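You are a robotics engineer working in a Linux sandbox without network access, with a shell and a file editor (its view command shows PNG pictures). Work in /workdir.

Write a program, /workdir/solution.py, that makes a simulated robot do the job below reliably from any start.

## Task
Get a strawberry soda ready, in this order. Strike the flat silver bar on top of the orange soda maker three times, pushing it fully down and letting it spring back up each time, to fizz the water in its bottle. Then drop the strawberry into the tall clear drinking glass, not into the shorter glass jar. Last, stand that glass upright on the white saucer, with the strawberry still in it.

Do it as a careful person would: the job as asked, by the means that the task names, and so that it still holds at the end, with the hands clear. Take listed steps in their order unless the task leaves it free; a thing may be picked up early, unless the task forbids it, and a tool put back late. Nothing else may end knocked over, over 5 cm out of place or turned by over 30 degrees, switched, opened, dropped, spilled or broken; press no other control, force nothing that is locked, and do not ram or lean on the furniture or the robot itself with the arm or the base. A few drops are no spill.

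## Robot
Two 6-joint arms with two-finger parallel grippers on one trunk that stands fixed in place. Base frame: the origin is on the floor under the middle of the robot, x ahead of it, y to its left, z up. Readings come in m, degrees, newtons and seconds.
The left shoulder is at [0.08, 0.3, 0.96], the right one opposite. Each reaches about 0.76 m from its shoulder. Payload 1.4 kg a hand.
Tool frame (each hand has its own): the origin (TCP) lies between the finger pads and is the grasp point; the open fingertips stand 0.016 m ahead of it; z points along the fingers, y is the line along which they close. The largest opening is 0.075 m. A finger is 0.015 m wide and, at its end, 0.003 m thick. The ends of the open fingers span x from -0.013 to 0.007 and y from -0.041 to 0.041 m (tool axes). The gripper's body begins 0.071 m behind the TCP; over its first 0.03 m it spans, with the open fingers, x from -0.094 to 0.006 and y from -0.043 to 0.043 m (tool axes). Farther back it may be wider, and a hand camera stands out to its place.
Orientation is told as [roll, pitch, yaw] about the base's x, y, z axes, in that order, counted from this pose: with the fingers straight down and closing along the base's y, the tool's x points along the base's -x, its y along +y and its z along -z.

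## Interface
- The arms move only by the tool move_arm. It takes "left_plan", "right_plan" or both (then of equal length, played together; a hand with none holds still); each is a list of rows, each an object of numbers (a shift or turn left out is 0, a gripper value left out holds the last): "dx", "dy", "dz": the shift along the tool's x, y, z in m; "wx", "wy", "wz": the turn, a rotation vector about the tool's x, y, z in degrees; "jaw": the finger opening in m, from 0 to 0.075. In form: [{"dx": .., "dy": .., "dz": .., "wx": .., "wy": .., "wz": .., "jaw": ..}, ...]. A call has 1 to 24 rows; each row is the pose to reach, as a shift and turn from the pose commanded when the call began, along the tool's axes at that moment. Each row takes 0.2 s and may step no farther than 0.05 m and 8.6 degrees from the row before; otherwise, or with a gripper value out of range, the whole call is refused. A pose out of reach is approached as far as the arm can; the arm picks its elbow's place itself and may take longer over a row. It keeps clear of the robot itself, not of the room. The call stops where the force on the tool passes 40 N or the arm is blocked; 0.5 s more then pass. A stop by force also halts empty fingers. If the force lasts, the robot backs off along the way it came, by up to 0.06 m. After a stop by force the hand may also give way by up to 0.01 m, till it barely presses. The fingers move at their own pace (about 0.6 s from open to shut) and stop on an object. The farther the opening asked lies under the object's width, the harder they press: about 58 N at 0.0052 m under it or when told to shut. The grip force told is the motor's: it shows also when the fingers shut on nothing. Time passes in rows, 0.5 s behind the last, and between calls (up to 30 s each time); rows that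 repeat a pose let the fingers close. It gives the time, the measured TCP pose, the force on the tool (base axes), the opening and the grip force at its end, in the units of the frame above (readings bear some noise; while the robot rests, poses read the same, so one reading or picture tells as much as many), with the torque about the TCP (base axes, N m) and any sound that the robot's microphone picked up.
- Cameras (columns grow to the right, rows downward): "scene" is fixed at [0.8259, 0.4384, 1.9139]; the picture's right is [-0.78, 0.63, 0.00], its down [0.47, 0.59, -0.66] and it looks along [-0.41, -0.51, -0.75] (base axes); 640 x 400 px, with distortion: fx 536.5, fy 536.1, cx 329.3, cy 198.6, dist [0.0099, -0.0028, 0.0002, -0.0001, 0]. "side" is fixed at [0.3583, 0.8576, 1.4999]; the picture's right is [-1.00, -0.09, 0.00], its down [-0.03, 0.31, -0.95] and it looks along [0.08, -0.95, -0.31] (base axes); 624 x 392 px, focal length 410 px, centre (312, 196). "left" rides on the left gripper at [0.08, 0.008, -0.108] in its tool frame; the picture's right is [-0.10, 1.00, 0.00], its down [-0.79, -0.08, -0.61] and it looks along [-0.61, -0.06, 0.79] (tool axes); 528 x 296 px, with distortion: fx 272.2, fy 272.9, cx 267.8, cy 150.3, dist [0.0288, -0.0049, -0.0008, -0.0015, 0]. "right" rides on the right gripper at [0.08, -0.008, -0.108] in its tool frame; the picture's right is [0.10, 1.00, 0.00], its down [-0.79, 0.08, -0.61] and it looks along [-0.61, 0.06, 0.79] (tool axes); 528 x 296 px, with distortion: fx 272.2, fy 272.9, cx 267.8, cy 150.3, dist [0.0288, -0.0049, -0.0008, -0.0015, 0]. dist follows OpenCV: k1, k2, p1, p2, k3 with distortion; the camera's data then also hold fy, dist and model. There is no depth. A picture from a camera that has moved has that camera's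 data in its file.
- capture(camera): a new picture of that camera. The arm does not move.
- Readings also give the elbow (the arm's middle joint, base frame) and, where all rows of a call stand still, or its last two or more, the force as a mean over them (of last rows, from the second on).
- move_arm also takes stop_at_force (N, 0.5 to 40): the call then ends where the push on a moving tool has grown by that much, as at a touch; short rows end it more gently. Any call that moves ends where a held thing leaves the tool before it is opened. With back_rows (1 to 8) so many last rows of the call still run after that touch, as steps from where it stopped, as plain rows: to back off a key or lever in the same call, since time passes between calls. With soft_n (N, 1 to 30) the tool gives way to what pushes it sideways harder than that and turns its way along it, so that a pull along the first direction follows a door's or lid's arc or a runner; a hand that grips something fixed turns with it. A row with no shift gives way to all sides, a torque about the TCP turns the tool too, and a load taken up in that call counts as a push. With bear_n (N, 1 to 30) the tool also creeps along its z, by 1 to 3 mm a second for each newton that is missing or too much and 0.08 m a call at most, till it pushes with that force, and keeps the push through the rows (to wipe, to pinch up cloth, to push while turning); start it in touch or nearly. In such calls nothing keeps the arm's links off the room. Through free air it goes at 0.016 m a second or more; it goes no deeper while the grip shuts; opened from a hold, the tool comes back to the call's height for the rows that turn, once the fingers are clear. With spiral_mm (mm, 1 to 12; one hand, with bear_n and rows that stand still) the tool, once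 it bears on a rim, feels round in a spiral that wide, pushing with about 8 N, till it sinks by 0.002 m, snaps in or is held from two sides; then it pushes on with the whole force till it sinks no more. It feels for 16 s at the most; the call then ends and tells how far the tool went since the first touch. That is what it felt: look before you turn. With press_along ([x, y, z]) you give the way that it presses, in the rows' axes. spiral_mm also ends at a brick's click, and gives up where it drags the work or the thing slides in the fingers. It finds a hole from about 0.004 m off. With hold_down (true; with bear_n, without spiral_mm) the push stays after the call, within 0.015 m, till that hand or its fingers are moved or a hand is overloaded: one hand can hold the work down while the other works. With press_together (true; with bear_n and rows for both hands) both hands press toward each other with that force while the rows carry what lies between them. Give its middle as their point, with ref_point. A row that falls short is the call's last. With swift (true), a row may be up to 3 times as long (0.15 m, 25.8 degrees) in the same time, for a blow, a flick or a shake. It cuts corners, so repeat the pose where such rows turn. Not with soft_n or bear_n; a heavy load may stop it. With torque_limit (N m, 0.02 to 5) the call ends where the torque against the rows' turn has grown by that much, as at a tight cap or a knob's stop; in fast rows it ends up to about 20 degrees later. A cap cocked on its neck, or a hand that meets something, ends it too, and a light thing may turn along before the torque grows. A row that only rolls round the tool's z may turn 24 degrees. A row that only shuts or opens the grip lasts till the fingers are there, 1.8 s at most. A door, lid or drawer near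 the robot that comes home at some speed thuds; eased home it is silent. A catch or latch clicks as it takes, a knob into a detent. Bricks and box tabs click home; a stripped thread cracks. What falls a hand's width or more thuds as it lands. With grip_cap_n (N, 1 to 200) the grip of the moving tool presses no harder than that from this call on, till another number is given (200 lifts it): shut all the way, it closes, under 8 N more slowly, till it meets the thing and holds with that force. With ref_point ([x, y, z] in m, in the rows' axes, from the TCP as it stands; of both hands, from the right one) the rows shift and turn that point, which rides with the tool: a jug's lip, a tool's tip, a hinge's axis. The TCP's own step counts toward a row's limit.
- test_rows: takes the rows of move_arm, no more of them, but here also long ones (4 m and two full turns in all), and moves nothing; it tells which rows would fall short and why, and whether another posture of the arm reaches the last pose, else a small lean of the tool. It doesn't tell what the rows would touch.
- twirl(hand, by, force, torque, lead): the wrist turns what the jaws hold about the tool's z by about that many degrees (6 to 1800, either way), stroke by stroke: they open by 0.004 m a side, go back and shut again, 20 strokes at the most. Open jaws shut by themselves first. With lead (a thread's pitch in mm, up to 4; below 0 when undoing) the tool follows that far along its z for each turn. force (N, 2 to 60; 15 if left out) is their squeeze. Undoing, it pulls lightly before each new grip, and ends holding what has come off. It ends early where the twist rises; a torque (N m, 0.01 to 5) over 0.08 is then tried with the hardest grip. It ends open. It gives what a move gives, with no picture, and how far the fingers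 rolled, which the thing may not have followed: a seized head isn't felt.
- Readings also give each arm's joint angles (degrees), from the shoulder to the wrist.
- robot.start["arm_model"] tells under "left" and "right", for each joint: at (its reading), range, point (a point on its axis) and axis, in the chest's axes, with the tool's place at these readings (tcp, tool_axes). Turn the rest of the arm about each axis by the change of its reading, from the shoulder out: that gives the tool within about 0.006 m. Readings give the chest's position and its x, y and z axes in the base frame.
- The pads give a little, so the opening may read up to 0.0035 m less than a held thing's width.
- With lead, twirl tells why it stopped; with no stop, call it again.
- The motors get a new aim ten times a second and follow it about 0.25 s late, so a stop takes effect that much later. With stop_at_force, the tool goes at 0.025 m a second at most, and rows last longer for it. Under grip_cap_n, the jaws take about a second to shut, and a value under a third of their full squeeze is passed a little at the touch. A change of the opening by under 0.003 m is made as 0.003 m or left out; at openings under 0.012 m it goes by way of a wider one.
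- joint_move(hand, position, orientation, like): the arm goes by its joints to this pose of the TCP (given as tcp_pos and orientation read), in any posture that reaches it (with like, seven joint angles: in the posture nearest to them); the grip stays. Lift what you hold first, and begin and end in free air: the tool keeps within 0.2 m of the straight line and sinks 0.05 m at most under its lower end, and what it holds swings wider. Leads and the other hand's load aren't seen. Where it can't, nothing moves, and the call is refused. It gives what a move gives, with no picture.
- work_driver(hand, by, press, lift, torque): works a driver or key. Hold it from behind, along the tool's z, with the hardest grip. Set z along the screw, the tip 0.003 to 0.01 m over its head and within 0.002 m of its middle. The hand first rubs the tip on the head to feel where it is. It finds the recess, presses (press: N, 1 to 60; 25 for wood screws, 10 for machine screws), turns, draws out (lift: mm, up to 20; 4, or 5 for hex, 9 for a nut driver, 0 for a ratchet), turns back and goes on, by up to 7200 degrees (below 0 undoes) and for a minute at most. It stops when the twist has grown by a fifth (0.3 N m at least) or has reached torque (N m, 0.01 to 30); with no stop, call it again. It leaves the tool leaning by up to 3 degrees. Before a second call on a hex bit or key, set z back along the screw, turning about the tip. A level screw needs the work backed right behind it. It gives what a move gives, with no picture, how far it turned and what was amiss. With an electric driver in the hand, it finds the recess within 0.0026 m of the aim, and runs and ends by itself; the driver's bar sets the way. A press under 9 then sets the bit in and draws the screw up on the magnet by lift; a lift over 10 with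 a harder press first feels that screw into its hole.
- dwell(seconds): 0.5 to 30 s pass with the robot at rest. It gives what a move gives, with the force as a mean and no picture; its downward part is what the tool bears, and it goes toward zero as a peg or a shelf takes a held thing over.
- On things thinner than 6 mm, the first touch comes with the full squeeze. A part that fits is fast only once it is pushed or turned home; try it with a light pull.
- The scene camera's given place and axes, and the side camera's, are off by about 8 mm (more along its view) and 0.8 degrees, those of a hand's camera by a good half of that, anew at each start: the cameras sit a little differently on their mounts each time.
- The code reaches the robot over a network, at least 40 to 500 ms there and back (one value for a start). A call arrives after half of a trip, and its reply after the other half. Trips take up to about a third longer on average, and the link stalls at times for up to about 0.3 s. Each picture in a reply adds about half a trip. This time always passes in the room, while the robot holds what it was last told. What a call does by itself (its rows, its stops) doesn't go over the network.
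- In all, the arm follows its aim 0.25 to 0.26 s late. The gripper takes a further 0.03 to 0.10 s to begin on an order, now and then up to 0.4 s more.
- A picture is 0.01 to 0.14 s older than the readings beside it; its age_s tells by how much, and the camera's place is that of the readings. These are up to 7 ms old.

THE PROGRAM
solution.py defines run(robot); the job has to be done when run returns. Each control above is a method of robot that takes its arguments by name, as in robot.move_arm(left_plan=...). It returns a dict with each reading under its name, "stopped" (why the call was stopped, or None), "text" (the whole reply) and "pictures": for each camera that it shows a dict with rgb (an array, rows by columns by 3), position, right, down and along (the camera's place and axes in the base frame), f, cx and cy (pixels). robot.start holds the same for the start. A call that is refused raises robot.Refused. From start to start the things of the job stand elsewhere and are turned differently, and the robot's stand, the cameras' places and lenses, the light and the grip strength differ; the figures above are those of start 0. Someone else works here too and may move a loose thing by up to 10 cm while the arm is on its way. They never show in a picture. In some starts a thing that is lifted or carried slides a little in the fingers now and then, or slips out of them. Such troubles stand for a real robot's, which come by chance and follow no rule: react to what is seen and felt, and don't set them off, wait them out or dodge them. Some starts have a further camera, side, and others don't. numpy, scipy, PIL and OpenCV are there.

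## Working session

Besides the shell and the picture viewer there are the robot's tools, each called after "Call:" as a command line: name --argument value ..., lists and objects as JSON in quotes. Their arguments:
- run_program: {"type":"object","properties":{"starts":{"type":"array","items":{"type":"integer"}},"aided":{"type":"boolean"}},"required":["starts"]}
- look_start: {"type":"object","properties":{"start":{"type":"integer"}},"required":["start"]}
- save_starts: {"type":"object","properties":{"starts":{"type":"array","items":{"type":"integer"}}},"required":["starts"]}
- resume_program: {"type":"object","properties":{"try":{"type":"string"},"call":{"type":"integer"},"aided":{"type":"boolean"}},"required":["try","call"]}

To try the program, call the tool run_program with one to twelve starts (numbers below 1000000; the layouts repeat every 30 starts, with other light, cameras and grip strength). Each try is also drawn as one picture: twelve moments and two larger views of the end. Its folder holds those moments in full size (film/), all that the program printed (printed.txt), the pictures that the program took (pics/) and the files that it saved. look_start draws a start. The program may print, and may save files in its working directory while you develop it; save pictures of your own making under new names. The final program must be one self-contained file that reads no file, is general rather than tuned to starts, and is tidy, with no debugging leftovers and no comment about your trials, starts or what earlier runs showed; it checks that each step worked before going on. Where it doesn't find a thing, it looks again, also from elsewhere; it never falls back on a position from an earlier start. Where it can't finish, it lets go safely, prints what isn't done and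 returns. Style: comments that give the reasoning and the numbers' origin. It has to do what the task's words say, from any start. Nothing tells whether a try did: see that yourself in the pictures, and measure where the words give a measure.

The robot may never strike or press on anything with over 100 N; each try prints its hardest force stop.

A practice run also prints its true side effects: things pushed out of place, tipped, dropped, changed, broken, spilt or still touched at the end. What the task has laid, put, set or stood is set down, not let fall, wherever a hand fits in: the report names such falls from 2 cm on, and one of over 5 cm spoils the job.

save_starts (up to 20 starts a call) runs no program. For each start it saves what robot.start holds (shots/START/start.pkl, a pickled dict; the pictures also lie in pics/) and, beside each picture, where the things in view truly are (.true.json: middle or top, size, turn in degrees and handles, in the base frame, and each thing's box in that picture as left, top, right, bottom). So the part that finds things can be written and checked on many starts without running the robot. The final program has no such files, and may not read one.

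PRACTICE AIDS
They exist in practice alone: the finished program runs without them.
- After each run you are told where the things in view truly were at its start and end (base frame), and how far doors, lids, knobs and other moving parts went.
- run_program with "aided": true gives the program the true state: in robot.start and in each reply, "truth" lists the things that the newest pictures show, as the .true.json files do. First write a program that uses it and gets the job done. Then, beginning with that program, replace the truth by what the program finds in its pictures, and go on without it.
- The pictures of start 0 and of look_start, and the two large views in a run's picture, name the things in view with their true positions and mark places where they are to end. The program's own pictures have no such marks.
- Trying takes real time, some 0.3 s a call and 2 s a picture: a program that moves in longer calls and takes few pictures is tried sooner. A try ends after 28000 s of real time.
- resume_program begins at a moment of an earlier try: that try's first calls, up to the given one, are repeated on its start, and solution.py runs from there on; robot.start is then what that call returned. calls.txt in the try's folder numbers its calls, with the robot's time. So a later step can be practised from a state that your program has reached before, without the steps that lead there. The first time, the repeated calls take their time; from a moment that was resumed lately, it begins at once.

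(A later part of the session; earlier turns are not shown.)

```bash
cd /workdir/dev && cat p0_head.py p3_arm.py
```

```text
"""Fizz the water, drop the strawberry into the glass, stand the glass on the saucer.

The fixed cameras only tell roughly where to look. The arms are soft and their readings are off
by up to a centimetre, so every touch is aimed from the camera on the hand that makes it.
Lengths are in m, in the base frame unless said otherwise.
"""
import contextlib
import itertools
from dataclasses import dataclass

import cv2
import numpy as np
from scipy.spatial.transform import Rotation

UP = np.array([0.0, 0.0, 1.0])

# Sizes of the kitchen and its things, as measured.
COUNTER = 0.89
GLASS_HEIGHT, GLASS_RADIUS, GLASS_FLOOR = 0.11, 0.036, 0.008
JAR_HEIGHT = 0.085
SAUCER_HEIGHT, SAUCER_RADIUS, SAUCER_FLOOR = 0.023, 0.07, 0.005
BERRY_RADIUS = 0.0135

# Where each arm's upright first axis meets the height of its shoulder.
BASES = {"left": np.array([0.06, 0.3, 0.96]), "right": np.array([0.06, -0.3, 0.96])}


def unit(vectors):
    return vectors / (np.linalg.norm(vectors, axis=-1, keepdims=True) + 1e-12)


def flat(vector):
    return vector * [1.0, 1.0, 0.0]


def apart(a, b):
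    """Distance as seen from above."""
    return np.linalg.norm(flat(a - b), axis=-1)


def spread_over(start, end, count):
    """A column of evenly spread values that keeps half a step off both ends."""
    return start + (end - start) * ((np.arange(count) + 0.5) / count)[:, None]


def in_working_area(places):
    """Ahead of the robot's stand, and no farther than a slanted hand reaches at the counter."""
    return (places[..., 0] > 0.25) & (np.minimum(*(apart(places, base) for base in BASES.values())) < 0.69)


# ---------------------------------------------------------------------------------------------
# The arms. A hand's pose is (place of the TCP, tool axes as columns).
# ---------------------------------------------------------------------------------------------

FINGERS_DOWN = np.diag([-1.0, 1.0, -1.0])
CAMERA_AT = np.array([0.08, 0.0, -0.108])  # tool frame
TRAVEL_HEIGHT = 1.055                      # of the TCP: the fingertips pass 0.04 over the glass
WIDE_OPEN = 0.075

# From the robot's arm_model: first axis to shoulder, upper arm, forearm (set off from the elbow's
# zero by BEND), the link between the wrist's pitch and yaw, and that yaw axis in the tool frame.
SHOULDER, UPPER_ARM, FOREARM, BEND, WRIST_LINK = 0.02, 0.264, 0.2522, np.radians(13.76), 0.074
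WRIST_AT = np.array([-0.0438, 0.0, -0.1664])
# Joint ranges, less room for the corrections that come on top of a plan. The elbow's least angle
# keeps the arm from being stretched straight.
JOINTS_LOW = np.radians([-100, -70, 35, -83, -75, -108])
JOINTS_HIGH = np.radians([100, 105, 163, 83, 75, 108])

# One finger as the hand's camera sees it: (x, y beyond its inner face, z) in the tool frame.
FINGER_INNER = np.array([(-0.004, 0.0004, 0.016), (-0.013, -0.0012, 0.0), (-0.024, -0.0004, -0.0125),
                         (-0.035, 0.0012, -0.025), (-0.06, 0.0016, -0.04)])
FINGER_OUTER = np.array([(0.004, 0.0046, 0.015), (0.0045, 0.0066, 0.0), (0.005, 0.0122, -0.02),
                         (0.006, 0.0198, -0.04)])
FINGER_TIP = np.array([(0.003, 0.0, 0.016), (0.003, 0.003, 0.016)])
FINGER_ROOT = np.array([(x, y, -0.06) for x in (0.007, -0.08) for y in (0.0, 0.026)])


def toward(heading):
    return np.array([np.cos(np.radians(heading)), np.sin(np.radians(heading)), 0.0])


def attitude(heading, tilt):
    """Tool axes with a level grip, the fingers raised by `tilt` degrees from down toward `heading`."""
    return Rotation.from_euler("ZY", [heading, -tilt], degrees=True).as_matrix() @ FINGERS_DOWN


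def heading_and_tilt(axes):
    heading = np.degrees(np.arctan2(-axes[0, 1], axes[1, 1]))
    return heading, np.degrees(np.arctan2(axes[:, 2] @ toward(heading), -axes[2, 2]))


def turn_between(axes, other):
    """The rotation vector from one set of axes to another, in the former."""
    return Rotation.from_matrix(axes.T @ other).as_rotvec()


def straight(start, end, pace):
    """Poses on a straight line, at most `pace` apart and turning 190 degrees for each m of it."""
    turn = turn_between(start[1], end[1])
    count = int(np.ceil(max(np.linalg.norm(end[0] - start[0]), 0.3 * np.linalg.norm(turn), 1e-6) / pace))
    return [(start[0] + part * (end[0] - start[0]), start[1] @ Rotation.from_rotvec(part * turn).as_matrix())
            for part in np.arange(1, count + 1) / count]


def along(corners, count):
    """Evenly spaced points of a broken line."""
    way = np.r_[0, np.cumsum(np.linalg.norm(np.diff(corners, axis=0), axis=1))]
    return np.stack([np.interp(np.linspace(0, way[-1], count), way, column) for column in corners.T], 1)


def on_fingers(points, gap):
    """Points of the one finger, placed on each of the two."""
    return [(points + [0, gap / 2, 0]) * [1, hand, 1] for hand in (1, -1)]


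def hand_points(gap):
    """Points all over the hand, in the tool frame: fingers, body and wrist, camera on its stalk."""
    finger = np.vstack([along(FINGER_INNER, 9), along(FINGER_OUTER, 7), FINGER_ROOT])
    body = list(itertools.product(np.linspace(-0.094, 0.006, 6), np.linspace(-0.05, 0.05, 5), (-0.071, -0.1, -0.14)))
    stalk = along(np.array([(0.0, 0.0, -0.12), CAMERA_AT]), 5)
    return np.vstack([*on_fingers(finger, gap), body, stalk, block(CAMERA_AT - 0.02, CAMERA_AT + 0.02, 0.01)])


class Setback(Exception):
    """This attempt has failed; the step starts again from a fresh look."""


class Arm:
    """One arm. Its joints are soft, so it keeps apart what it was told (aim) and where it is."""

    def __init__(self, robot, side):
        self.robot, self.side, self.base = robot, side, BASES[side]
        self.outward = 1 if side == "left" else -1
        self.mount_error = np.zeros(3)  # where the camera sits, less where it is said to; tool frame
        self.load = None                # the name of what it holds
        self.read(robot.start)
        self.aim = self.place, self.axes

    def read(self, reply):
        self.place = np.array(reply[self.side + "_tcp_pos"], float)
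        self.axes = Rotation.from_euler("xyz", reply[self.side + "_orientation"], degrees=True).as_matrix() @ FINGERS_DOWN
        self.gap, self.squeeze = reply[self.side + "_finger_gap"], reply[self.side + "_grasp_force"]

    # Geometry

    def heading_to(self, place):
        return np.degrees(np.arctan2(place[1] - self.base[1], place[0] - self.base[0]))

    def joints(self, place, axes):
        """Joint angles for a pose, elbow up. Beyond reach, those of the stretched arm."""
        wrist, fingers = place + axes @ WRIST_AT - self.base, axes[:, 2]
        out = unit(flat(wrist))
        across = np.cross(UP, out)
        pitch = np.arctan2(fingers @ out, fingers[2]) % (2 * np.pi)
        link = np.sin(pitch) * out + np.cos(pitch) * UP
        ahead, above = wrist @ out - WRIST_LINK * np.sin(pitch) - SHOULDER, wrist[2] - WRIST_LINK * np.cos(pitch)
        elbow = np.arccos(np.clip((ahead ** 2 + above ** 2 - UPPER_ARM ** 2 - FOREARM ** 2)
                                  / (2 * UPPER_ARM * FOREARM), -1, 1))
        shoulder = np.arctan2(ahead, above) - np.arctan2(FOREARM * np.sin(elbow), UPPER_ARM + FOREARM * np.cos(elbow))
        yaw = np.arcsin(np.clip(fingers @ across, -1, 1))
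        unrolled = across * np.cos(yaw) - link * np.sin(yaw)
        roll = np.arctan2(np.cross(unrolled, axes[:, 1]) @ fingers, unrolled @ axes[:, 1])
        return np.array([np.arctan2(out[1], out[0]), shoulder, elbow + BEND, pitch - shoulder - elbow - BEND, yaw, roll])

    def pose_at(self, joints):
        swing, shoulder, elbow, wrist, yaw, roll = joints
        out = toward(np.degrees(swing))
        upper, fore, link = (np.sin(angle) * out + np.cos(angle) * UP
                             for angle in (shoulder, shoulder + elbow - BEND, shoulder + elbow + wrist))
        fingers = link * np.cos(yaw) + np.cross(UP, out) * np.sin(yaw)
        unrolled = np.cross(UP, out) * np.cos(yaw) - link * np.sin(yaw)
        closing = unrolled * np.cos(roll) + np.cross(fingers, unrolled) * np.sin(roll)
        axes = np.stack([np.cross(closing, fingers), closing, fingers], 1)
        return self.base + SHOULDER * out + UPPER_ARM * upper + FOREARM * fore + WRIST_LINK * link - axes @ WRIST_AT, axes

    def reaches(self, place, axes):
        joints = self.joints(place, axes)
        return bool(np.all((JOINTS_LOW < joints) & (joints < JOINTS_HIGH)))

    def steepest(self, place, heading, least_tilt):
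        """The pose here with the least tilt that is in reach (raised fingers reach farther), or None."""
        poses = ((place, attitude(heading, tilt)) for tilt in np.arange(least_tilt, 121, 5))
        return next((pose for pose in poses if self.reaches(*pose)), None)

    def over(self, place, axes):
        """The pose at travelling height straight above this one, or None."""
        heading, tilt = heading_and_tilt(axes)
        return (self.steepest(flat(place) + TRAVEL_HEIGHT * UP, heading, tilt)
                or self.steepest(flat(place) + TRAVEL_HEIGHT * UP, self.heading_to(place), 20))

    def drawn_in(self, heading):
        """A pose from which the arm can swing round clear of all that stands on the counter."""
        return self.base + 0.25 * toward(heading) + 0.15 * UP, attitude(heading, 25)

    # Moving

    def follow(self, poses, jaw=None, **options):
        """Aim at the poses in turn, and give the last reply. Only a blow may end in a stop."""
        for first in range(0, len(poses), 24):
            batch, (origin, axes) = poses[first:first + 24], self.aim
            rows = [dict(zip(("dx", "dy", "dz", "wx", "wy", "wz"),
                             map(float, [*axes.T @ (place - origin), *np.degrees(turn_between(axes, turned))])),
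                         **({} if jaw is None else {"jaw": float(jaw)})) for place, turned in batch]
            reply = self.robot.move_arm(**{self.side + "_plan": rows}, **options)
            self.read(reply)
            # After a stop, or a row that fell short, the robot aims at where the hand has got to.
            cut_short = reply["stopped"] or "out of reach" in reply["text"]
            self.aim = (self.place, self.axes) if cut_short else batch[-1]
            # Fingers that have lost their load shut further or go slack (they then read 0.3 N at most).
            if self.load and (self.gap < self.held_gap - 0.01 or self.squeeze < 0.5
                              or "left the tool" in (reply["stopped"] or "")):
                lost, self.load = self.load, None
                raise Setback(f"the {lost} slipped out of the fingers")
            if reply["stopped"] and not options.get("swift"):
                raise Setback(reply["stopped"])
        return reply

    def hang_free(self):
        """In free air a hand rests within 0.008 and 0.025 rad of its aim; any more is our error since a stop."""
        turn = Rotation.from_rotvec(np.clip(turn_between(self.axes, self.aim[1]), -0.025, 0.025))
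        self.aim = self.place + np.clip(self.aim[0] - self.place, -0.008, 0.008), self.axes @ turn.as_matrix()

    def line(self, place, axes, pace=0.03, **options):
        return self.follow(straight(self.aim, (place, axes), pace), **options)

    def swing(self, place, axes, pace=0.04, **options):
        """Go by even turns of the joints: unlike a straight line, that never leaves the arm's reach."""
        start, end = self.joints(*self.aim), self.joints(place, axes)
        for count in itertools.count(1):
            poses = [self.aim] + [self.pose_at(joints) for joints in np.linspace(start, end, count + 1)[1:]]
            if all(len(straight(a, b, pace)) == 1 for a, b in zip(poses, poses[1:])):
                return self.follow(poses[1:], **options)

    def glide(self, place, axes, **options):
        """Go straight, which keeps the height and stays over the counter, if all the way is in reach."""
        in_reach = all(self.reaches(*pose) for pose in straight(self.aim, (place, axes), 0.03))
        return (self.line if in_reach else self.swing)(place, axes, **options)

    def shift(self, place, axes=None, pace=0.02, **options):
        """Move the aim by what the hand lacks to this pose, which makes up for its sag."""
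        turned = self.aim[1] if axes is None else axes @ self.axes.T @ self.aim[1]
        return self.line(self.aim[0] + place - self.place, turned, pace, **options)

    def settle(self, place, axes=None, within=0.002):
        """Shift till the hand is there. Friction swallows small moves, but a turn back may go twice too far."""
        lack = np.zeros(3)
        for _ in range(6):
            before, lack = lack, place - self.place
            if np.linalg.norm(lack) > within:
                self.shift(self.place + (lack / 2 if lack @ before < 0 else lack), axes)

    def grip(self, name, force, least, most):
        """Shut the fingers on a thing whose width is between `least` and `most`."""
        self.follow([self.aim], 0.0, grip_cap_n=force)
        note(name, 'gap', self.gap)  #DEV
        if not least < self.gap < most:
            raise Setback(f"the fingers missed the {name}")
        self.load, self.held_gap = name, self.gap

    def pinch(self, name, force, jaws):
        """Take a soft thing lightly: close to one opening after another, till the fingers bear on it.

        Fingers that touch a thing and are to go further do so by 0.003 at once, whatever the cap on
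        their force. So each closing starts from afar, and they get no new order while they hold.
        """
        afar = self.gap
        for jaw in jaws:
            self.follow([self.aim], jaw, grip_cap_n=force)
            note(name, 'gap', jaw, self.gap, self.squeeze)  #DEV
            if self.squeeze > 2:
                self.load, self.held_gap = name, self.gap
                return
            self.release(afar)
        raise Setback(f"the fingers missed the {name}")

    def release(self, jaw):
        self.load = None
        self.follow([self.aim], jaw)

    # Seeing

    def snapshot(self):
        return self.robot.capture(camera=self.side)["pictures"][self.side], self.place, self.axes, self.gap

    def view(self, picture, place, axes, gap):
        picture = {**picture, "position": picture["position"] + axes @ self.mount_error}
        view = View(picture, doubt=0.055)  # the hand is turned 2 to 6 degrees off its reading
        for finger in on_fingers(np.vstack([FINGER_INNER, FINGER_OUTER, FINGER_ROOT]), gap):
            view.hide(place + finger @ axes.T)
        return view

    def look(self):
        return self.view(*self.snapshot())

    def calibrate(self, snapshots):
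        """Find where the camera sits on the hand, from the edges of the dark fingers."""
        views = [(View(picture), *rest) for picture, *rest in snapshots]
        edges = ((along(FINGER_INNER, 16), (0, 1, 0)), (along(FINGER_OUTER, 20), (0, -1, 0)),
                 (along(FINGER_TIP, 3), (0, 0, -1)))

        def score(errors, width):
            steps = [view.step("light", view.edge(place + (points - errors[:, None]) @ axes.T,
                                                  axes @ (np.array(inward) * [1, hand, 1])), width)
                     for view, place, axes, gap in views for curve, inward in edges
                     for hand, points in zip((1, -1), on_fingers(curve, gap))]
            return np.tanh(-np.nan_to_num(np.hstack(steps)) / 0.8).mean(1)

        self.mount_error = refine(score, [np.zeros(3)], [0.006] * 3, [8, 4, 2, 1.5])[0]
```

```bash
cd /workdir/dev && sed -n 1,420p p4_job.py
```

```text
# ---------------------------------------------------------------------------------------------
# The job
# ---------------------------------------------------------------------------------------------

class Unfinished(Exception):
    """The job can't be taken further."""


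MAKER, BERRY, GLASS, SAUCER = "soda maker", "strawberry", "glass", "saucer"
FINDERS = {MAKER: find_makers, BERRY: find_berries, GLASS: find_glasses, SAUCER: find_saucers}
ENOUGH = {MAKER: 0.55, BERRY: 0.5, GLASS: 0.37, SAUCER: 0.4}  # the least scores that count as seen
SIZES = {GLASS: (GLASS_RADIUS, GLASS_HEIGHT), SAUCER: (SAUCER_RADIUS, SAUCER_HEIGHT)}
COUNTER_MIDDLE = np.array([0.5, 0.0, COUNTER])
NUDGED = 0.14  # how far from its last place a thing is sought: someone's 0.1 m, and our own error

BERRY_JAW = 0.049                           # leaves 0.011 a side
BERRY_PAD = np.array([-0.001, 0.0, 0.008])  # the spot of the pads that takes the berry; tool frame
BERRY_WAIST = 0.013                         # its height then, which leaves the tips 0.004 off the counter
GLASS_WAIST = 0.062  # over the glass's centre of weight, and the gripper's body clears the rim by 0.012
CARRY_LIFT = SAUCER_HEIGHT + 0.015  # clears the saucer, yet a glass that slides right down is still held


@dataclass
class Hold:
    """How the glass sits in the hand."""
    foot: np.ndarray     # its foot, in the tool frame
    tilt: float          # the hand's tilt that keeps it upright
    berry: float = None  # how high over the foot the top of the berry in it was first seen
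    slid: float = 0.0
    setbacks: int = 0

    def pose(self, place, heading):
        """The hand's pose that has the glass upright with its foot at this place."""
        axes = attitude(heading, self.tilt)
        return place - axes @ self.foot, axes

    def watch(self, arm):
        """Follow the glass as it slides. That hardly shows on the glass, but well on the berry in it."""
        view, foot = arm.look(), arm.place + arm.axes @ self.foot
        ray = over_berry(view)
        level = view.eye[2] + apart(view.eye, foot) * ray[2] / np.linalg.norm(flat(ray)) - foot[2]
        if self.berry is None:
            self.berry = level
        self.foot = self.foot + (level - self.berry) * UP @ arm.axes
        note('watch', level - self.berry, self.foot, arm.gap, view=view, found=[])  #DEV
        self.slid += self.berry - level
        # Held near its rim, the glass hangs askew by up to 12 degrees; so it is put down and gripped anew.
        if self.slid > 0.01:
            self.slid = 0.0
            raise Setback("the glass has slid in the fingers")


class Job:
    def __init__(self, robot):
        self.robot = robot
        self.arms = [Arm(robot, side) for side in BASES]
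        self.working = None  # the arm that is out; the other is parked
        self.places = {}     # where each thing was last seen
        self.sought = set(FINDERS)  # the things that are yet to be found, or found again
        self.leads = {}      # where the last survey puts those
        self.surveys = 0
        self.swerve = 0      # degrees by which the hand heads off the straight way to a thing
        self.strikes = 0
        self.misses = []     # the headings from which the berry, as it lies now, has been missed
        self.handled = False  # whether the fingers have been at the berry
        self.berry_in = False
        self.at_glass = False  # whether the working hand's fingers are at or round the glass
        self.hold = None

    # Getting about

    def rise(self, arm):
        for _ in range(2):
            if arm.place[2] < TRAVEL_HEIGHT - 0.025:
                arm.line(*(arm.over(arm.place, arm.axes) or arm.drawn_in(arm.heading_to(arm.place))))
            arm.hang_free()

    def park(self):
        arm = self.working
        self.rise(arm)
        arm.swing(*arm.drawn_in(arm.heading_to(arm.place)))
        arm.swing(*arm.drawn_in(35 * arm.outward))
        self.working = None

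    def travel(self, arm, place, axes, jaw=WIDE_OPEN):
        """Take a hand to a pose at travelling height or above."""
        if self.working not in (None, arm):
            self.park()
        self.working = arm
        self.rise(arm)
        here, there = arm.heading_to(arm.place), arm.heading_to(place)
        if max(arm.place[2], place[2]) > TRAVEL_HEIGHT + 0.1:  # to or from the bar
            arm.swing(*arm.drawn_in(here))
            arm.swing(*arm.drawn_in(there))
        arm.glide(place, axes, jaw=None if arm.load else jaw)

    def nearest(self, place):
        return min(self.arms, key=lambda arm: apart(arm.base, place))

    def clearance(self, arm, poses, gap, foot, *others):
        """The least room between the hand at these poses and the appliances, its own arm or these things.

        The counter is taken to be level with the foot that the poses aim at, as that errs with them.
        """
        maker = self.places[MAKER]
        # Upright cylinders, as (place, radius, height over the counter): the soda maker's plate, bottle
        # and column, its neighbours in the row of appliances, and the arm's own post.
        around = [(maker + [-0.05, 0, 0], 0.095, 0.02), (maker + [-0.05, 0, 0], 0.055, 0.365),
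                  (maker + [0.06, 0, 0], 0.06, 0.365), (maker + [0, 0.35, 0], 0.15, 0.365),
                  (maker + [0, -0.35, 0], 0.15, 0.365), (arm.base, 0.05, 0.35)]
        around += [(self.places[name], *SIZES[name]) for name in others]
        points = np.vstack([place + hand_points(gap) @ axes.T for place, axes in poses])
        return min(np.maximum(apart(points, place) - radius, points[:, 2] - foot[2] - height).min()
                   for place, radius, height in around)

    def free_spots(self, *others):
        """Places clear of these things and as far out as glass and saucer, from the middle outward."""
        ahead = (self.places[GLASS][0] + self.places[SAUCER][0]) / 2
        spots = (np.array([ahead, aside, COUNTER]) for aside in sorted(np.arange(-0.3, 0.31, 0.02), key=abs))
        return [spot for spot in spots if all(apart(spot, self.places[name]) > 0.13 for name in others)]

    # Looking

    def survey(self):
        """Sweep the counter with each hand's camera, and list where the things may be."""
        views = []
        for arm in self.arms:
            snapshots = []
            for heading in ((10, -20, -45), (25, -5, -33))[self.surveys % 2]:
                self.travel(arm, *arm.drawn_in(heading * arm.outward))
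                snapshots.append(arm.snapshot())
            # Each pose of the arms hides another part of the counter from the fixed cameras.
            views += [View(self.robot.capture(camera=camera)["pictures"][camera])
                      for camera in ("scene", "side") if camera in self.robot.start["pictures"]]
            if not self.surveys:
                arm.calibrate(snapshots)
            views += [arm.view(*snapshot) for snapshot in snapshots]
        self.surveys += 1
        for view in views: note('survey', view=view, found=[])  #DEV
        for name in self.sought:
            seen = [sighting for view in views for sighting in FINDERS[name](view, COUNTER_MIDDLE, 0.6)
                    if sighting.score > ENOUGH[name] and self.may_be(name, view, sighting)]
            self.leads[name] = self.agree(seen, ENOUGH[name])
        note('leads', self.leads)  #DEV

    def in_front(self, name, place):
        """Loose things stand before the row of appliances, whose jugs and bottles look much like the glass."""
        return name == MAKER or MAKER in self.sought or place[0] < self.places[MAKER][0] - 0.12

    def may_be(self, name, view, sighting):
        """Rule out look-alikes. A glass that is seen again where it just was needn't be told from the jar."""
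        return self.in_front(name, sighting.place) and not (name == GLASS and name in self.sought
                                                            and is_jar(view, sighting))

    @staticmethod
    def agree(sightings, enough):
        """Places that the sightings point to, those with the most support first."""
        places = np.array([sighting.place for sighting in sightings]).reshape(-1, 3)
        weights = np.array([max(sighting.score - enough, 0) ** 2 for sighting in sightings])
        close = apart(places[:, None], places[None]) < 0.06
        leads = []
        while weights.any() and len(leads) < 3:
            members = close[np.argmax(close @ weights)]
            leads.append(flat(np.average(places, 0, weights * members)) + COUNTER * UP)
            weights[members] = 0
        return leads

    def vantage(self, arm, name, place):
        """A pose whose camera has the thing whole in view, between and just under the fingertips."""
        heading = arm.heading_to(place) + self.swerve
        if name == MAKER:
            return arm.steepest(place + BAR_END - 0.24 * toward(heading) - 0.04 * UP, heading, 50) or arm.drawn_in(heading)
        middle, off_fingers = (GLASS_HEIGHT / 2, 24 if arm.load else 28) if name == GLASS else (0.015, 23)
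        for tilt in range(15, 56, 5):
            axes = attitude(heading, tilt)
            camera = axes @ CAMERA_AT
            back = (TRAVEL_HEIGHT + camera[2] - COUNTER - middle) * np.tan(np.radians(tilt + off_fingers))
            pose = flat(place - camera) - back * toward(heading) + TRAVEL_HEIGHT * UP, axes
            if arm.reaches(*pose):
                return pose
        return arm.drawn_in(heading)

    def spot(self, view, name, near, reach=NUDGED):
        """The thing in this picture, or None. Its place is kept."""
        found = [sighting for sighting in FINDERS[name](view, near, reach) if self.may_be(name, view, sighting)]
        note(name, [(s.place.round(3).tolist(), round(s.score, 2), round(s.share, 2)) for s in found[:2]], view=view, found=found)  #DEV
        found = rescue(view, name, near, reach, found)  #DEV
        if not found or found[0].score < ENOUGH[name] * max(found[0].share, 0.45):
            # What lies behind a clear or white thing may hide it, so the next look is from elsewhere.
            self.swerve = {0: 20, 20: -20, -20: 0}[self.swerve]
            return None
        self.places[name] = found[0].place
        self.sought.discard(name)
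        return found[0]

    def expect(self, view, name, near, within):
        """The thing, which has to be where the move that is under way was planned for."""
        seen = self.spot(view, name, near)
        if not seen or apart(seen.place, near) > within:
            raise Setback(f"the {name} isn't where it was")
        return seen

    def guesses(self, name):
        """Where to look for a thing: at its last place, then where one survey after another points."""
        last = self.places.get(name)
        if last is not None:
            yield last
            yield last - 0.08 * unit(flat(last - self.nearest(last).base))  # it may lie under the hand
        for _ in range(2):
            self.sought.add(name)
            if name not in self.leads:
                self.survey()
            for lead in self.leads.pop(name):
                self.sought.add(name)
                if self.in_front(name, lead):
                    yield lead

    def inspect(self, name, arm=None):
        """Go and see the thing from close by. Gives its sighting and the view."""
        for guess in self.guesses(name):
            for _ in range(3):
                looker = arm or self.nearest(guess)
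                self.travel(looker, *self.vantage(looker, name, guess))
                view = looker.look()
                seen = self.spot(view, name, guess)
                if not seen:
                    break
                if apart(seen.place, guess) < 0.035:
                    return seen, view
                guess = seen.place
        raise Unfinished(f"the {name} is nowhere to be seen")

    def get_ready(self):
        for arm in self.arms:
            # The hands may hang in front of the counter's edge, so first straight up.
            arm.line(flat(arm.place) - [0.005, 0, 0] + max(arm.place[2], 1.01) * UP, attitude(0, 5))
            self.working = arm
            self.park()
        for name in (MAKER, SAUCER, BERRY, GLASS):
            self.inspect(name)
        return True

    # Fizzing

    def fizz(self):
        maker, _ = self.inspect(MAKER)
        arm, heading = self.working, self.working.heading_to(maker.point(BAR_END))
        # A second look from just before the bar, where the hand's wrong tilt hardly matters.
        before = arm.steepest(maker.point(BAR_END) - 0.1 * toward(heading) - 0.015 * UP, heading, 65)
        if before is None:
            raise Unfinished("the bar is out of reach")
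        arm.swing(*before, jaw=0.05)
        bar = self.expect(arm.look(), MAKER, maker.place, 0.06).point(BAR_END)
        # The fingers point a little up, so that their flat undersides meet the bar at its very end.
        # They start 0.048 over it, for which the sagging arm is aimed 0.01 higher, and they
        # overlap it by 0.034, or by less if the arm is too short.
        for beyond in (0.008, 0.002, -0.004):
            raised = arm.steepest(bar + beyond * toward(heading) + 0.058 * UP, heading, 100)
            if raised and heading_and_tilt(raised[1])[1] < 118:
                break
        if raised is None:
            raise Unfinished("the bar is out of reach")
        note('beyond', beyond)  #DEV
        # Nearly shut, so that the bar can't pass between them.
        arm.swing(bar - 0.07 * toward(heading) + 0.033 * UP, attitude(heading, 90), jaw=0.02)
        try:
            while self.strikes < 3:
                self.strike(arm, raised[0] - 0.01 * UP, raised[1])
        finally:
            arm.line(arm.place - 0.08 * toward(heading), attitude(heading, 90))
        return True

    def strike(self, arm, place, axes):
        """One blow, from this pose down to the bar's stop and up again."""
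        heading, tilt = heading_and_tilt(axes)
        arm.hang_free()
        # Coming in from before the bar makes sure that it has been free to spring right up.
        arm.line(place - 0.05 * toward(heading), axes)
        arm.shift(place, pace=0.03)
        arm.settle(place, within=0.008)
        note('up', arm.place - place, 'lever', lever())  #DEV
        # The bar clicks halfway, and stops 0.02 down, where it needs some 5 N. The soft arm gives that
        # only when held back by up to 0.07, while it yields backward and its wrist by 12 degrees.
        # So it is aimed 0.08 past the stop, and it is no mishap if it then calls itself blocked.
        # Three rows make 0.22 m/s; with two, the hand meets the stop with over 40 N.
        down = arm.aim[0] - 0.13 * UP + 0.012 * toward(heading), attitude(heading, tilt - 12)
        replies = [arm.follow(straight(arm.aim, down, 0.055), swift=True)]
        note('strike', tilt, arm.place - place, 'lever', lever())  #DEV
        if arm.place[2] < place[2] - 0.095:
            raise Setback("the fingers went past the bar")
        if not replies[0]["stopped"] and arm.place[2] < down[0][2] + 0.078:
            replies.append(arm.follow([(flat(down[0]) + (arm.place[2] - 0.088) * UP, down[1])], swift=True))
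            note('deeper', arm.place - place, 'lever', lever())  #DEV
        clicked = any("click" in reply["text"] for reply in replies)
        self.strikes += clicked
        arm.line(place + 0.01 * UP, axes, pace=0.045)
        if not clicked:
            raise Setback("the bar didn't click")

    # The strawberry

    def plan_berry_grip(self, arms, berry):
        """The best (arm, gripping pose, pose just before it) that keeps the hand off the other things."""
        others = [GLASS, SAUCER] if apart(berry, self.places[SAUCER]) > SAUCER_RADIUS else [GLASS]
        best, least = None, np.inf
        # Tilted by over 45 degrees, the hand's camera would be down on the counter.
        for arm, swerve, tilt in itertools.product(arms, range(-105, 106, 15), range(0, 46, 5)):
            heading = arm.heading_to(berry) + swerve
            axes = attitude(heading, tilt)
            grip = berry + BERRY_WAIST * UP - axes @ BERRY_PAD, axes
            before = grip[0] - 0.04 * axes[:, 2], axes
            cost = (abs(swerve) / 90 + abs(tilt - 20) / 30 + 5 * max(apart(arm.base, self.places[GLASS]) - 0.5, 0)
                    + sum(1.5 * max(np.cos(np.radians(2 * (heading - miss))), 0) for miss in self.misses))
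            if cost > least or not (arm.reaches(*grip) and arm.reaches(*before) and arm.over(*before)):
                continue
            way = [grip, *straight(grip, before, 0.02), *straight(before, arm.over(*before), 0.03)]
            room = self.clearance(arm, way, BERRY_JAW, berry, *others)
            cost += 100 * max(0.025 - room, 0)
            if room > 0.002 and cost < least:
                best, least = (arm, grip, before), cost
        return best

    @staticmethod
    def straddle(arm, goal, sag):
        """Lower the open fingers round the berry, and end with their tips just clear of the counter."""
        # Straight down for the last bit, as tips that meet the counter while going forward wedge.
        arm.settle(goal + 0.012 * UP, within=0.003)
        # In free air the aim sinks up to 0.007 more than the hand does; beyond that, the tips have touched.
        for _ in range(8):
            if arm.place[2] > goal[2] - 0.004 and arm.aim[0][2] - arm.place[2] > sag - 0.008:
                arm.shift(arm.place - 0.004 * UP)
        # Fingers that shut on the counter jam and then lurch, which crushes the berry. A light touch
        # can't be felt, but a hand that has risen by more than its links flex is free.
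        lowest = arm.place[2]
        note('lowest', arm.place - goal, arm.aim[0][2] - arm.place[2] - sag)  #DEV
        for _ in range(16):
            if arm.place[2] > lowest + 0.0008:
                return
            arm.shift(arm.place + 0.002 * UP)
        raise Setback("the hand is caught")

    def pick_berry(self):
        plan = self.plan_berry_grip(self.arms, self.places[BERRY])
        berry = self.inspect(BERRY, plan and plan[0])[0].place
        if apart(berry, self.places[GLASS]) < GLASS_RADIUS:
            raise Setback("the strawberry seems to be in the glass after all")
        plan = self.plan_berry_grip([self.working], berry) or self.plan_berry_grip(self.arms, berry)
        # Once dropped or pushed it lies on its side, and rolls away unless taken from above.
        if plan is None or self.handled and apart(berry, self.places[GLASS]) < 0.11:
            self.put_glass_aside()
            raise Setback("the glass was in the way")
        arm, grip, before = plan
        note('berry plan', arm.side, heading_and_tilt(grip[1]), arm.heading_to(grip[0]))  #DEV
        self.travel(arm, *arm.over(*before), jaw=BERRY_JAW)
        arm.line(before[0] + 0.01 * UP, before[1])
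        sag = arm.aim[0][2] - arm.place[2]
        goal = grip[0] + self.expect(arm.look(), BERRY, berry, 0.03).place - berry
        arm.settle(goal - 0.025 * grip[1][:, 2], within=0.004)
        goal = grip[0] + self.expect(arm.look(), BERRY, berry + goal - grip[0], 0.02).place - berry
        # To the pads it is 0.026 across as it stands, and up to 0.03 once it has been pushed over.
        jaws = np.arange(0.0295 if self.handled else 0.0255, 0.019, -0.0007)
        self.handled = True
        self.misses.append(heading_and_tilt(grip[1])[0])
        self.straddle(arm, goal, sag)
        note('straddle', arm.place - goal)  #DEV
        arm.pinch(BERRY, 5, jaws)  # under the 7 N that would dent it
        # Held by its ends it tends to squirt out, so other headings are tried first.
        if arm.gap > 0.028 and len(self.misses) < 3:
            arm.release(BERRY_JAW)
            raise Setback("the strawberry lies lengthwise between the fingers")
        # It goes straight up at first, for the counter's edge may be close behind it.
        arm.shift(arm.place + 0.03 * UP, pace=0.015)
        self.misses = []

    def lay_berry(self, arm, spots):
        """Lay the berry on the first of these spots that the hand gets at."""
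        for spot in spots:
            plan = self.plan_berry_grip([arm], spot)
            if plan:
                _, grip, before = plan
                self.travel(arm, *arm.over(*before))
                arm.line(*before)
                arm.settle(grip[0] + 0.006 * UP, within=0.004)
                arm.release(BERRY_JAW)
                self.places[BERRY] = spot
                return
        raise Unfinished("there is no room to lay the strawberry down")

    def release_berry(self, arm):
        """Bring the berry just over the rim and let go, if the glass is still seen under it."""
        glass, _ = self.inspect(GLASS, arm)
        heading = arm.heading_to(glass.place) + self.swerve
        # At 25 degrees or more, the gripper's body hardly juts out beyond the glass.
        pose = arm.steepest(flat(glass.point(GLASS_HEIGHT * UP)) + (TRAVEL_HEIGHT + 0.01) * UP, heading, 25)
        if pose is None or heading_and_tilt(pose[1])[1] > 75:
            self.lay_berry(arm, self.free_spots(GLASS, SAUCER))
            raise Setback("the glass is out of this arm's reach")
        arm.glide(*pose)
        arm.settle(glass.point((GLASS_HEIGHT + 0.035) * UP) - arm.axes @ BERRY_PAD, within=0.003)
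        glass = self.expect(arm.look(), GLASS, glass.place, 0.025)
        arm.settle(glass.point((GLASS_HEIGHT + 0.035) * UP) - arm.axes @ BERRY_PAD, within=0.005)
        arm.release(arm.gap + 0.015)

    def see_berry_in(self, glass, view):
        self.berry_in = False
        for berry in find_berries(view, glass.place, 0.1):
            # Where the line of sight meets the level at which a berry lies in the glass. Inside,
            # that is within 0.014 of the axis; outside, 0.036 or more from it.
            ray, up = berry.place + BERRY_RADIUS * UP - view.eye, glass.axes[:, 2]
            middle = glass.point((GLASS_FLOOR + BERRY_RADIUS) * UP)
            off = np.linalg.norm(view.eye + ray * ((middle - view.eye) @ up) / (ray @ up) - middle)
            note('in glass?', off, berry.score)  #DEV
            if off < 0.026 and berry.score > 0.3:
                self.berry_in, self.places[BERRY] = True, glass.place
        return self.berry_in

    def drop_berry(self):
        arm = next((arm for arm in self.arms if arm.load), None)
```

```bash
cd /workdir/dev && sed -n 420,645p p4_job.py; cat log.py; cat summ.py; cat devtail.py
```

```text
        arm = next((arm for arm in self.arms if arm.load), None)
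        if arm is None:
            if self.see_berry_in(*self.inspect(GLASS)):
                return True
            self.pick_berry()
            arm = self.working
        try:
            self.release_berry(arm)
        finally:
            self.places[BERRY] = flat(arm.place) + COUNTER * UP  # whether it was let go or slipped out
        return False

    # The glass

    def glass_poses(self, arm, foot):
        """The best (gripping pose, pose before it) for a glass that stands or is to stand here, or None."""
        best, least = None, np.inf
        for swerve, tilt in itertools.product(range(-60, 61, 10), (50, 55, 60)):
            heading = arm.heading_to(foot) + swerve
            grip = foot + GLASS_WAIST * UP, attitude(heading, tilt)
            before = grip[0] - 0.065 * toward(heading), grip[1]
            cost = abs(swerve - self.swerve) / 40 + abs(tilt - 55) / 10
            # Sagging under the glass, the hand is aimed up to 0.025 higher than it carries.
            if cost > least or not (arm.reaches(grip[0] + (CARRY_LIFT + 0.025) * UP, grip[1])
                                    and arm.reaches(*before) and arm.over(*before)):
                continue
            room = self.clearance(arm, [grip, before], WIDE_OPEN, foot, SAUCER)
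            cost += 100 * max(0.02 - room, 0)
            if room > 0.002 and cost < least:
                best, least = (grip, before), cost
        return best

    def carrier(self, goal):
        """The arm that takes the glass there with the least stretch, and its heading there; or None."""
        glass = self.places[GLASS]
        for arm in sorted(self.arms, key=lambda arm: max(apart(arm.base, glass), apart(arm.base, goal))):
            poses = self.glass_poses(arm, glass) and self.glass_poses(arm, goal)
            if poses:
                return arm, heading_and_tilt(poses[0][1])[0]
        return None

    def sight_saucer(self, arm, heading):
        """See the saucer from about the pose that will stand the glass on it, where the arm errs alike."""
        planned = self.places[SAUCER]
        saucer, _ = self.inspect(SAUCER, arm)
        if apart(saucer.place, planned) > 0.04:
            raise Setback("the saucer isn't where it was")
        for back, swerve in itertools.product((0.075, 0.115), (0, -15, 15, -30, 30)):
            # Any closer or higher, and the saucer leaves the picture.
            low = (saucer.place - back * toward(heading + swerve) + (GLASS_WAIST + 0.015) * UP,
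                   attitude(heading + swerve, 55))
            if (arm.reaches(*low) and arm.over(*low)
                    and self.clearance(arm, [low], WIDE_OPEN, saucer.place, GLASS) > 0.02):
                self.travel(arm, *arm.over(*low))
                arm.line(*low)
                return self.expect(arm.look(), SAUCER, saucer.place, 0.03)
        return saucer

    def grip_glass(self, arm):
        """Slide the open fingers round the glass, with 0.004 to spare a side, and shut them."""
        planned = self.inspect(GLASS, arm)[0].place
        poses = self.glass_poses(arm, planned)
        if poses is None:
            raise Setback("the glass is out of this arm's reach")
        grip, before = poses
        self.travel(arm, *arm.over(*before))
        arm.line(before[0] + 0.005 * UP, before[1])
        self.at_glass = True
        for back in (0.055, 0.04, 0.0):
            glass = self.expect(arm.look(), GLASS, planned, 0.035)
            arm.settle(glass.point(GLASS_WAIST * UP) - back * unit(grip[0] - before[0]), within=0.0015 if back else 0.004)
        arm.grip(GLASS, 25, 0.06, 0.074)
        # The fingers have centred it between them.
        self.hold = Hold((glass.place - arm.place) @ arm.axes * [1, 0, 1], heading_and_tilt(arm.axes)[1])

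    def carry_glass(self, arm, goal, heading):
        """Lift the glass and take it over the goal, in short hops with a look before each."""
        start = flat(arm.place + arm.axes @ self.hold.foot) + self.places[GLASS][2] * UP
        # The appliances stand at the back, so it goes sideways at the nearer of the two distances.
        near, far = sorted((start, goal), key=lambda place: place[0])
        corners = np.array([start, [near[0], far[1], far[2]], goal])
        count = 2 + int(np.abs(goal - start).sum() / 0.06)
        for place, turn in zip(along(corners, count), np.linspace(heading_and_tilt(arm.axes)[0], heading, count)):
            if self.berry_in:
                self.hold.watch(arm)
            arm.settle(*self.hold.pose(place + CARRY_LIFT * UP, turn), within=0.008)
            if self.berry_in and apart(place, self.places[SAUCER]) > SAUCER_RADIUS + GLASS_RADIUS + 0.02:
                self.places[GLASS] = place  # the latest spot where it can be put down

    def lower_glass(self, arm, place, heading):
        """Bring the glass from its carrying height down onto this place."""
        if self.berry_in:
            self.hold.watch(arm)
        arm.settle(*self.hold.pose(place + 0.03 * UP, heading), within=0.003)
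        over = self.hold.pose(place + 0.015 * UP, heading)
        arm.shift(*over)
        self.touch_down(arm, *over)

    @staticmethod
    def touch_down(arm, over, axes):
        """Sink straight down from this pose till what is under the glass has taken its weight."""
        # The glass weighs the hand down by up to 0.02, so the aim goes on that far after the touch.
        sag = arm.aim[0][2] - arm.place[2]
        for _ in range(14):
            arm.shift(flat(over) + (arm.place[2] - 0.007) * UP, axes)
            note('lower', arm.place[2] - over[2] + 0.015, arm.aim[0] - arm.place, heading_and_tilt(arm.axes), arm.gap)  #DEV
            if arm.aim[0][2] - arm.place[2] < sag - 0.022:
                break

    def leave_glass(self, arm):
        arm.release(WIDE_OPEN)
        self.at_glass = False
        arm.shift(arm.place - 0.07 * toward(heading_and_tilt(arm.axes)[0]), pace=0.012)

    def stand_glass(self, arm, spot, heading):
        """Stand the held glass on a bare spot of the counter."""
        self.carry_glass(arm, spot, heading)
        self.lower_glass(arm, spot, heading)
        self.places[GLASS] = spot
        self.leave_glass(arm)

    def put_glass_aside(self):
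        """Stand the glass near the middle, where it is in nothing's way and both arms reach it."""
        for spot in self.free_spots(BERRY, SAUCER):
            carrier = self.carrier(spot)
            if carrier:
                self.grip_glass(carrier[0])
                return self.stand_glass(carrier[0], spot, carrier[1])
        raise Unfinished("no hand can get at the glass")

    def place_glass(self):
        glass, view = self.inspect(GLASS)
        if not self.see_berry_in(glass, view):
            self.persist(self.drop_berry)
            return False
        if apart(glass.place, self.places[SAUCER]) < 0.05:
            # The glass stands flat within 0.014 of the saucer's middle; beyond, it leans on the slope.
            saucer = self.spot(view, SAUCER, glass.place)
            note('on saucer?', saucer and apart(saucer.place, glass.place))  #DEV
            if saucer and apart(saucer.place, glass.place) < 0.014:
                return True
        if not any(self.glass_poses(arm, self.places[SAUCER]) for arm in self.arms):
            self.inspect(SAUCER)
            raise Setback("no hand can get at the saucer")
        carrier = self.carrier(self.places[SAUCER])
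        if carrier is None:
            self.put_glass_aside()
            return False
        arm, heading = carrier
        saucer = self.sight_saucer(arm, heading)
        self.grip_glass(arm)
        self.carry_glass(arm, saucer.place, heading)
        self.lower_glass(arm, saucer.point(SAUCER_FLOOR * UP), heading)
        # Only this low does the camera see the saucer again, half of it and through the glass.
        self.expect(arm.look().trust(saucer), SAUCER, saucer.place, 0.018)
        self.places[GLASS] = self.places[BERRY] = saucer.place
        self.leave_glass(arm)
        return False

    # The whole

    def put_glass_back(self):
        """A glass that a setback has left in the hand goes down where that is safe, or else where it is."""
        arm = self.working
        if arm is None or arm.load != GLASS:
            return
        self.hold.setbacks += 1
        # With no berry in it to watch, a slide shows only when the glass meets the counter and stops the arm.
        if self.berry_in and self.hold.setbacks < 5:
            return self.stand_glass(arm, self.places[GLASS], heading_and_tilt(arm.axes)[0])
        self.places[GLASS] = flat(arm.place + arm.axes @ self.hold.foot) + COUNTER * UP
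        with contextlib.suppress(Setback):  # a stop on the way down means that it stands, too
            self.touch_down(arm, arm.place, arm.axes)
        self.leave_glass(arm)

    def draw_back(self):
        """A low, empty hand opens and draws back the way it came."""
        arm = self.working
        if arm is None or arm.load:
            return
        if self.at_glass:
            self.leave_glass(arm)
        elif arm.place[2] < COUNTER + GLASS_HEIGHT:
            arm.release(np.clip(arm.gap, BERRY_JAW, WIDE_OPEN))
            arm.shift(arm.place - 0.03 * arm.axes[:, 2])

    def persist(self, step):
        """Repeat a step till it sees that it is done."""
        trouble, self.swerve = "it doesn't look done", 0
        for _ in range(12):
            try:
                self.put_glass_back()
                if step():
                    return
            except Setback as setback:
                trouble = setback
                note('SETBACK', setback)  #DEV
                with contextlib.suppress(Setback):
                    self.draw_back()
        raise Unfinished(trouble)

    def finish(self):
        """Put down the berry if it is still held, and take the hands away."""
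        for arm in self.arms:
            if arm.load == BERRY:
                self.lay_berry(arm, [self.places[BERRY], *self.free_spots(GLASS, SAUCER)])
        if self.working:
            self.park()
        return True


def run(robot):
    job = Job(robot)
    steps = [("find the things", job.get_ready), ("strike the bar three times", job.fizz),
             ("drop the strawberry into the glass", job.drop_berry),
             ("stand the glass on the saucer", job.place_glass)]
    try:
        while steps:
            job.persist(steps[0][1])
            steps.pop(0)
    except (Unfinished, robot.Refused) as trouble:
        print(f"Not done: {'; '.join(name for name, _ in steps)} ({trouble}).")
    try:
        job.persist(job.finish)
    except (Unfinished, robot.Refused) as trouble:
        print(f"The hands aren't clear ({trouble}).")
import pickle,sys,numpy as np,glob
def getlog(d):
    d=d if '/' in d else sorted(glob.glob(f'/workdir/runs/*{d}'))[-1]
    return pickle.load(open(d+'/log.pkl','rb'))
if __name__=='__main__':
    L=getlog(sys.argv[1]); full=len(sys.argv)>2; n=-1; lo,hi=(map(int,sys.argv[2:4]) if len(sys.argv)>3 else (0,9999))
    for e in L:
        if e[0]=='call':
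            n+=1; r=e[3]
            if e[1]=='move_arm' and lo<=n<=hi:
                side='left' if 'left_plan' in e[2] else 'right'
                ex=[l for l in r['text'].split('\n') if not l.startswith(('left_','right_','chest','time_s')) and 'joints allow' not in l and l.strip() and not l.startswith(('stops so far','stopped in'))]
                if full or ex or r['stopped']: print(f'  #{n} t{r["time_s"]}',side[0],len(e[2][side+'_plan']),r[side+'_tcp_pos'],r[side+'_orientation'],'gap',r[side+'_finger_gap'],r[side+'_grasp_force'],r['stopped'] or '',[x[:150] for x in ex] or '')
        elif e[0]=='note' and lo<=n<=hi and e[1]!='survey': print(f'#{n}',e[1][:230])
import sys,glob,re,os
from log import *
for d in sorted(glob.glob(f'/workdir/runs/{sys.argv[1]}_*'),key=lambda d:int(d.split('start')[-1])):
    if not os.path.exists(d+'/log.pkl'): continue
    L=getlog(d); n=-1; out=[]; lev=[]; T={}; hist={}
    for e in L:
        if e[0]=='call':
            n+=1; r=e[3]
            for t in r.get('truth',[]):
                if t['name'] in('water glass','saucer','strawberry'):
                    c=np.array(t['centre']); h=hist.setdefault(t['name'],[(n,c)])
                    if np.linalg.norm(c-h[-1][1])>0.0025: h.append((n,c))
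            if r.get('stopped'): out.append(f'#{n} STOP '+re.sub(r'.*hand\): |;.*|\(the read.*','',r['stopped'])[:60])
        elif e[0]=='note':
            s=e[1]
            if s.startswith(('strike','deeper')): lev.append(s.split()[-1][:3])
            if s.startswith(('RESCUE','SETBACK','glass gap','on saucer','strawberry gap')): out.append(f'#{n} '+s[:50])
    g=hist['water glass']; s=hist['saucer']
    pre=[(k,((c-g[0][1])*1000).round().astype(int).tolist()) for k,c in g[1:] if np.linalg.norm(c-g[0][1])<0.03 and abs(c[2]-g[0][1][2])<0.004][:3]
    print(d.split('/')[-1],n,'calls; lever',' '.join(lev),'| final',((g[-1][1]-s[-1][1])*1000).round().astype(int).tolist(),'nudged',pre,'\n   ','; '.join(out)[:700], open(d+'/printed.txt').read().strip().replace('\n',' ')[-200:])


# ---- development harness ----
import pickle, traceback, time
_LOG = []; _T = {}
def _fmt(x):
    if isinstance(x, (float, np.floating)): return f'{x:.4f}'
    if isinstance(x, np.ndarray): return str(x.round(4).tolist())
    if isinstance(x, dict): return '{' + ', '.join(f'{k}: {_fmt(v)}' for k, v in x.items()) + '}'
    if isinstance(x, (list, tuple)): return '[' + ', '.join(map(_fmt, x)) + ']'
    return str(x)
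_NAMES = {'glass': 'water glass', 'saucer': 'saucer', 'strawberry': 'strawberry', 'soda maker': 'soda maker lever'}
def note(*a, view=None, found=None):
    extra = ''
    if view is not None:
        _LOG.append(('spot', a[0], dict(eye=view.eye, picture=view.picture, open=np.packbits(view.open), doubt=view.doubt), [vars(f) for f in found], dict(_T)))
        if _NAMES.get(a[0]) in _T: extra = ' true ' + str(_T[_NAMES[a[0]]]['centre'])
    _LOG.append(('note', ' '.join(map(_fmt, a)) + extra))
def lever(): return _T.get('soda maker lever', {}).get('now')
RESCUE = False
def rescue(view, name, near, reach, found):
    if not RESCUE or name not in (GLASS, SAUCER) or _NAMES[name] not in _T: return found
    c = np.array(_T[_NAMES[name]]['centre']) - [0, 0, 0.055 if name == GLASS else 0.012]
    good = bool(found) and found[0].score >= ENOUGH[name] * max(found[0].share, 0.5)
    if good and apart(found[0].place, c) < 0.04: return found
    if apart(c, near) > 0.04:
        if good: note('RESCUE false', name)
        return []
    note('RESCUE', name); found = FINDERS[name](view, c, 0.02)
    for f in found: f.score = 1
    return found
class _Robot:
    def __init__(s, r): s.r = r; s.start = r.start; s.Refused = r.Refused; s.n = 0; _LOG.append(('call', 'start', {}, r.start)); s.truth(r.start)
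    def truth(s, reply): _T.update({t['name']: t for t in reply.get('truth', [])})
    def __getattr__(s, name):
        def call(**kw):
            reply = getattr(s.r, name)(**kw); s.n += 1; s.truth(reply); _LOG.append(('call', name, kw, reply))
            return reply
        return call
_run = run
def run(robot):
    t0 = time.process_time()
    try: _run(_Robot(robot))
    except Exception: print(traceback.format_exc())
    finally:
        print('cpu', round(time.process_time() - t0)); pickle.dump(_LOG, open('log.pkl', 'wb'))
```

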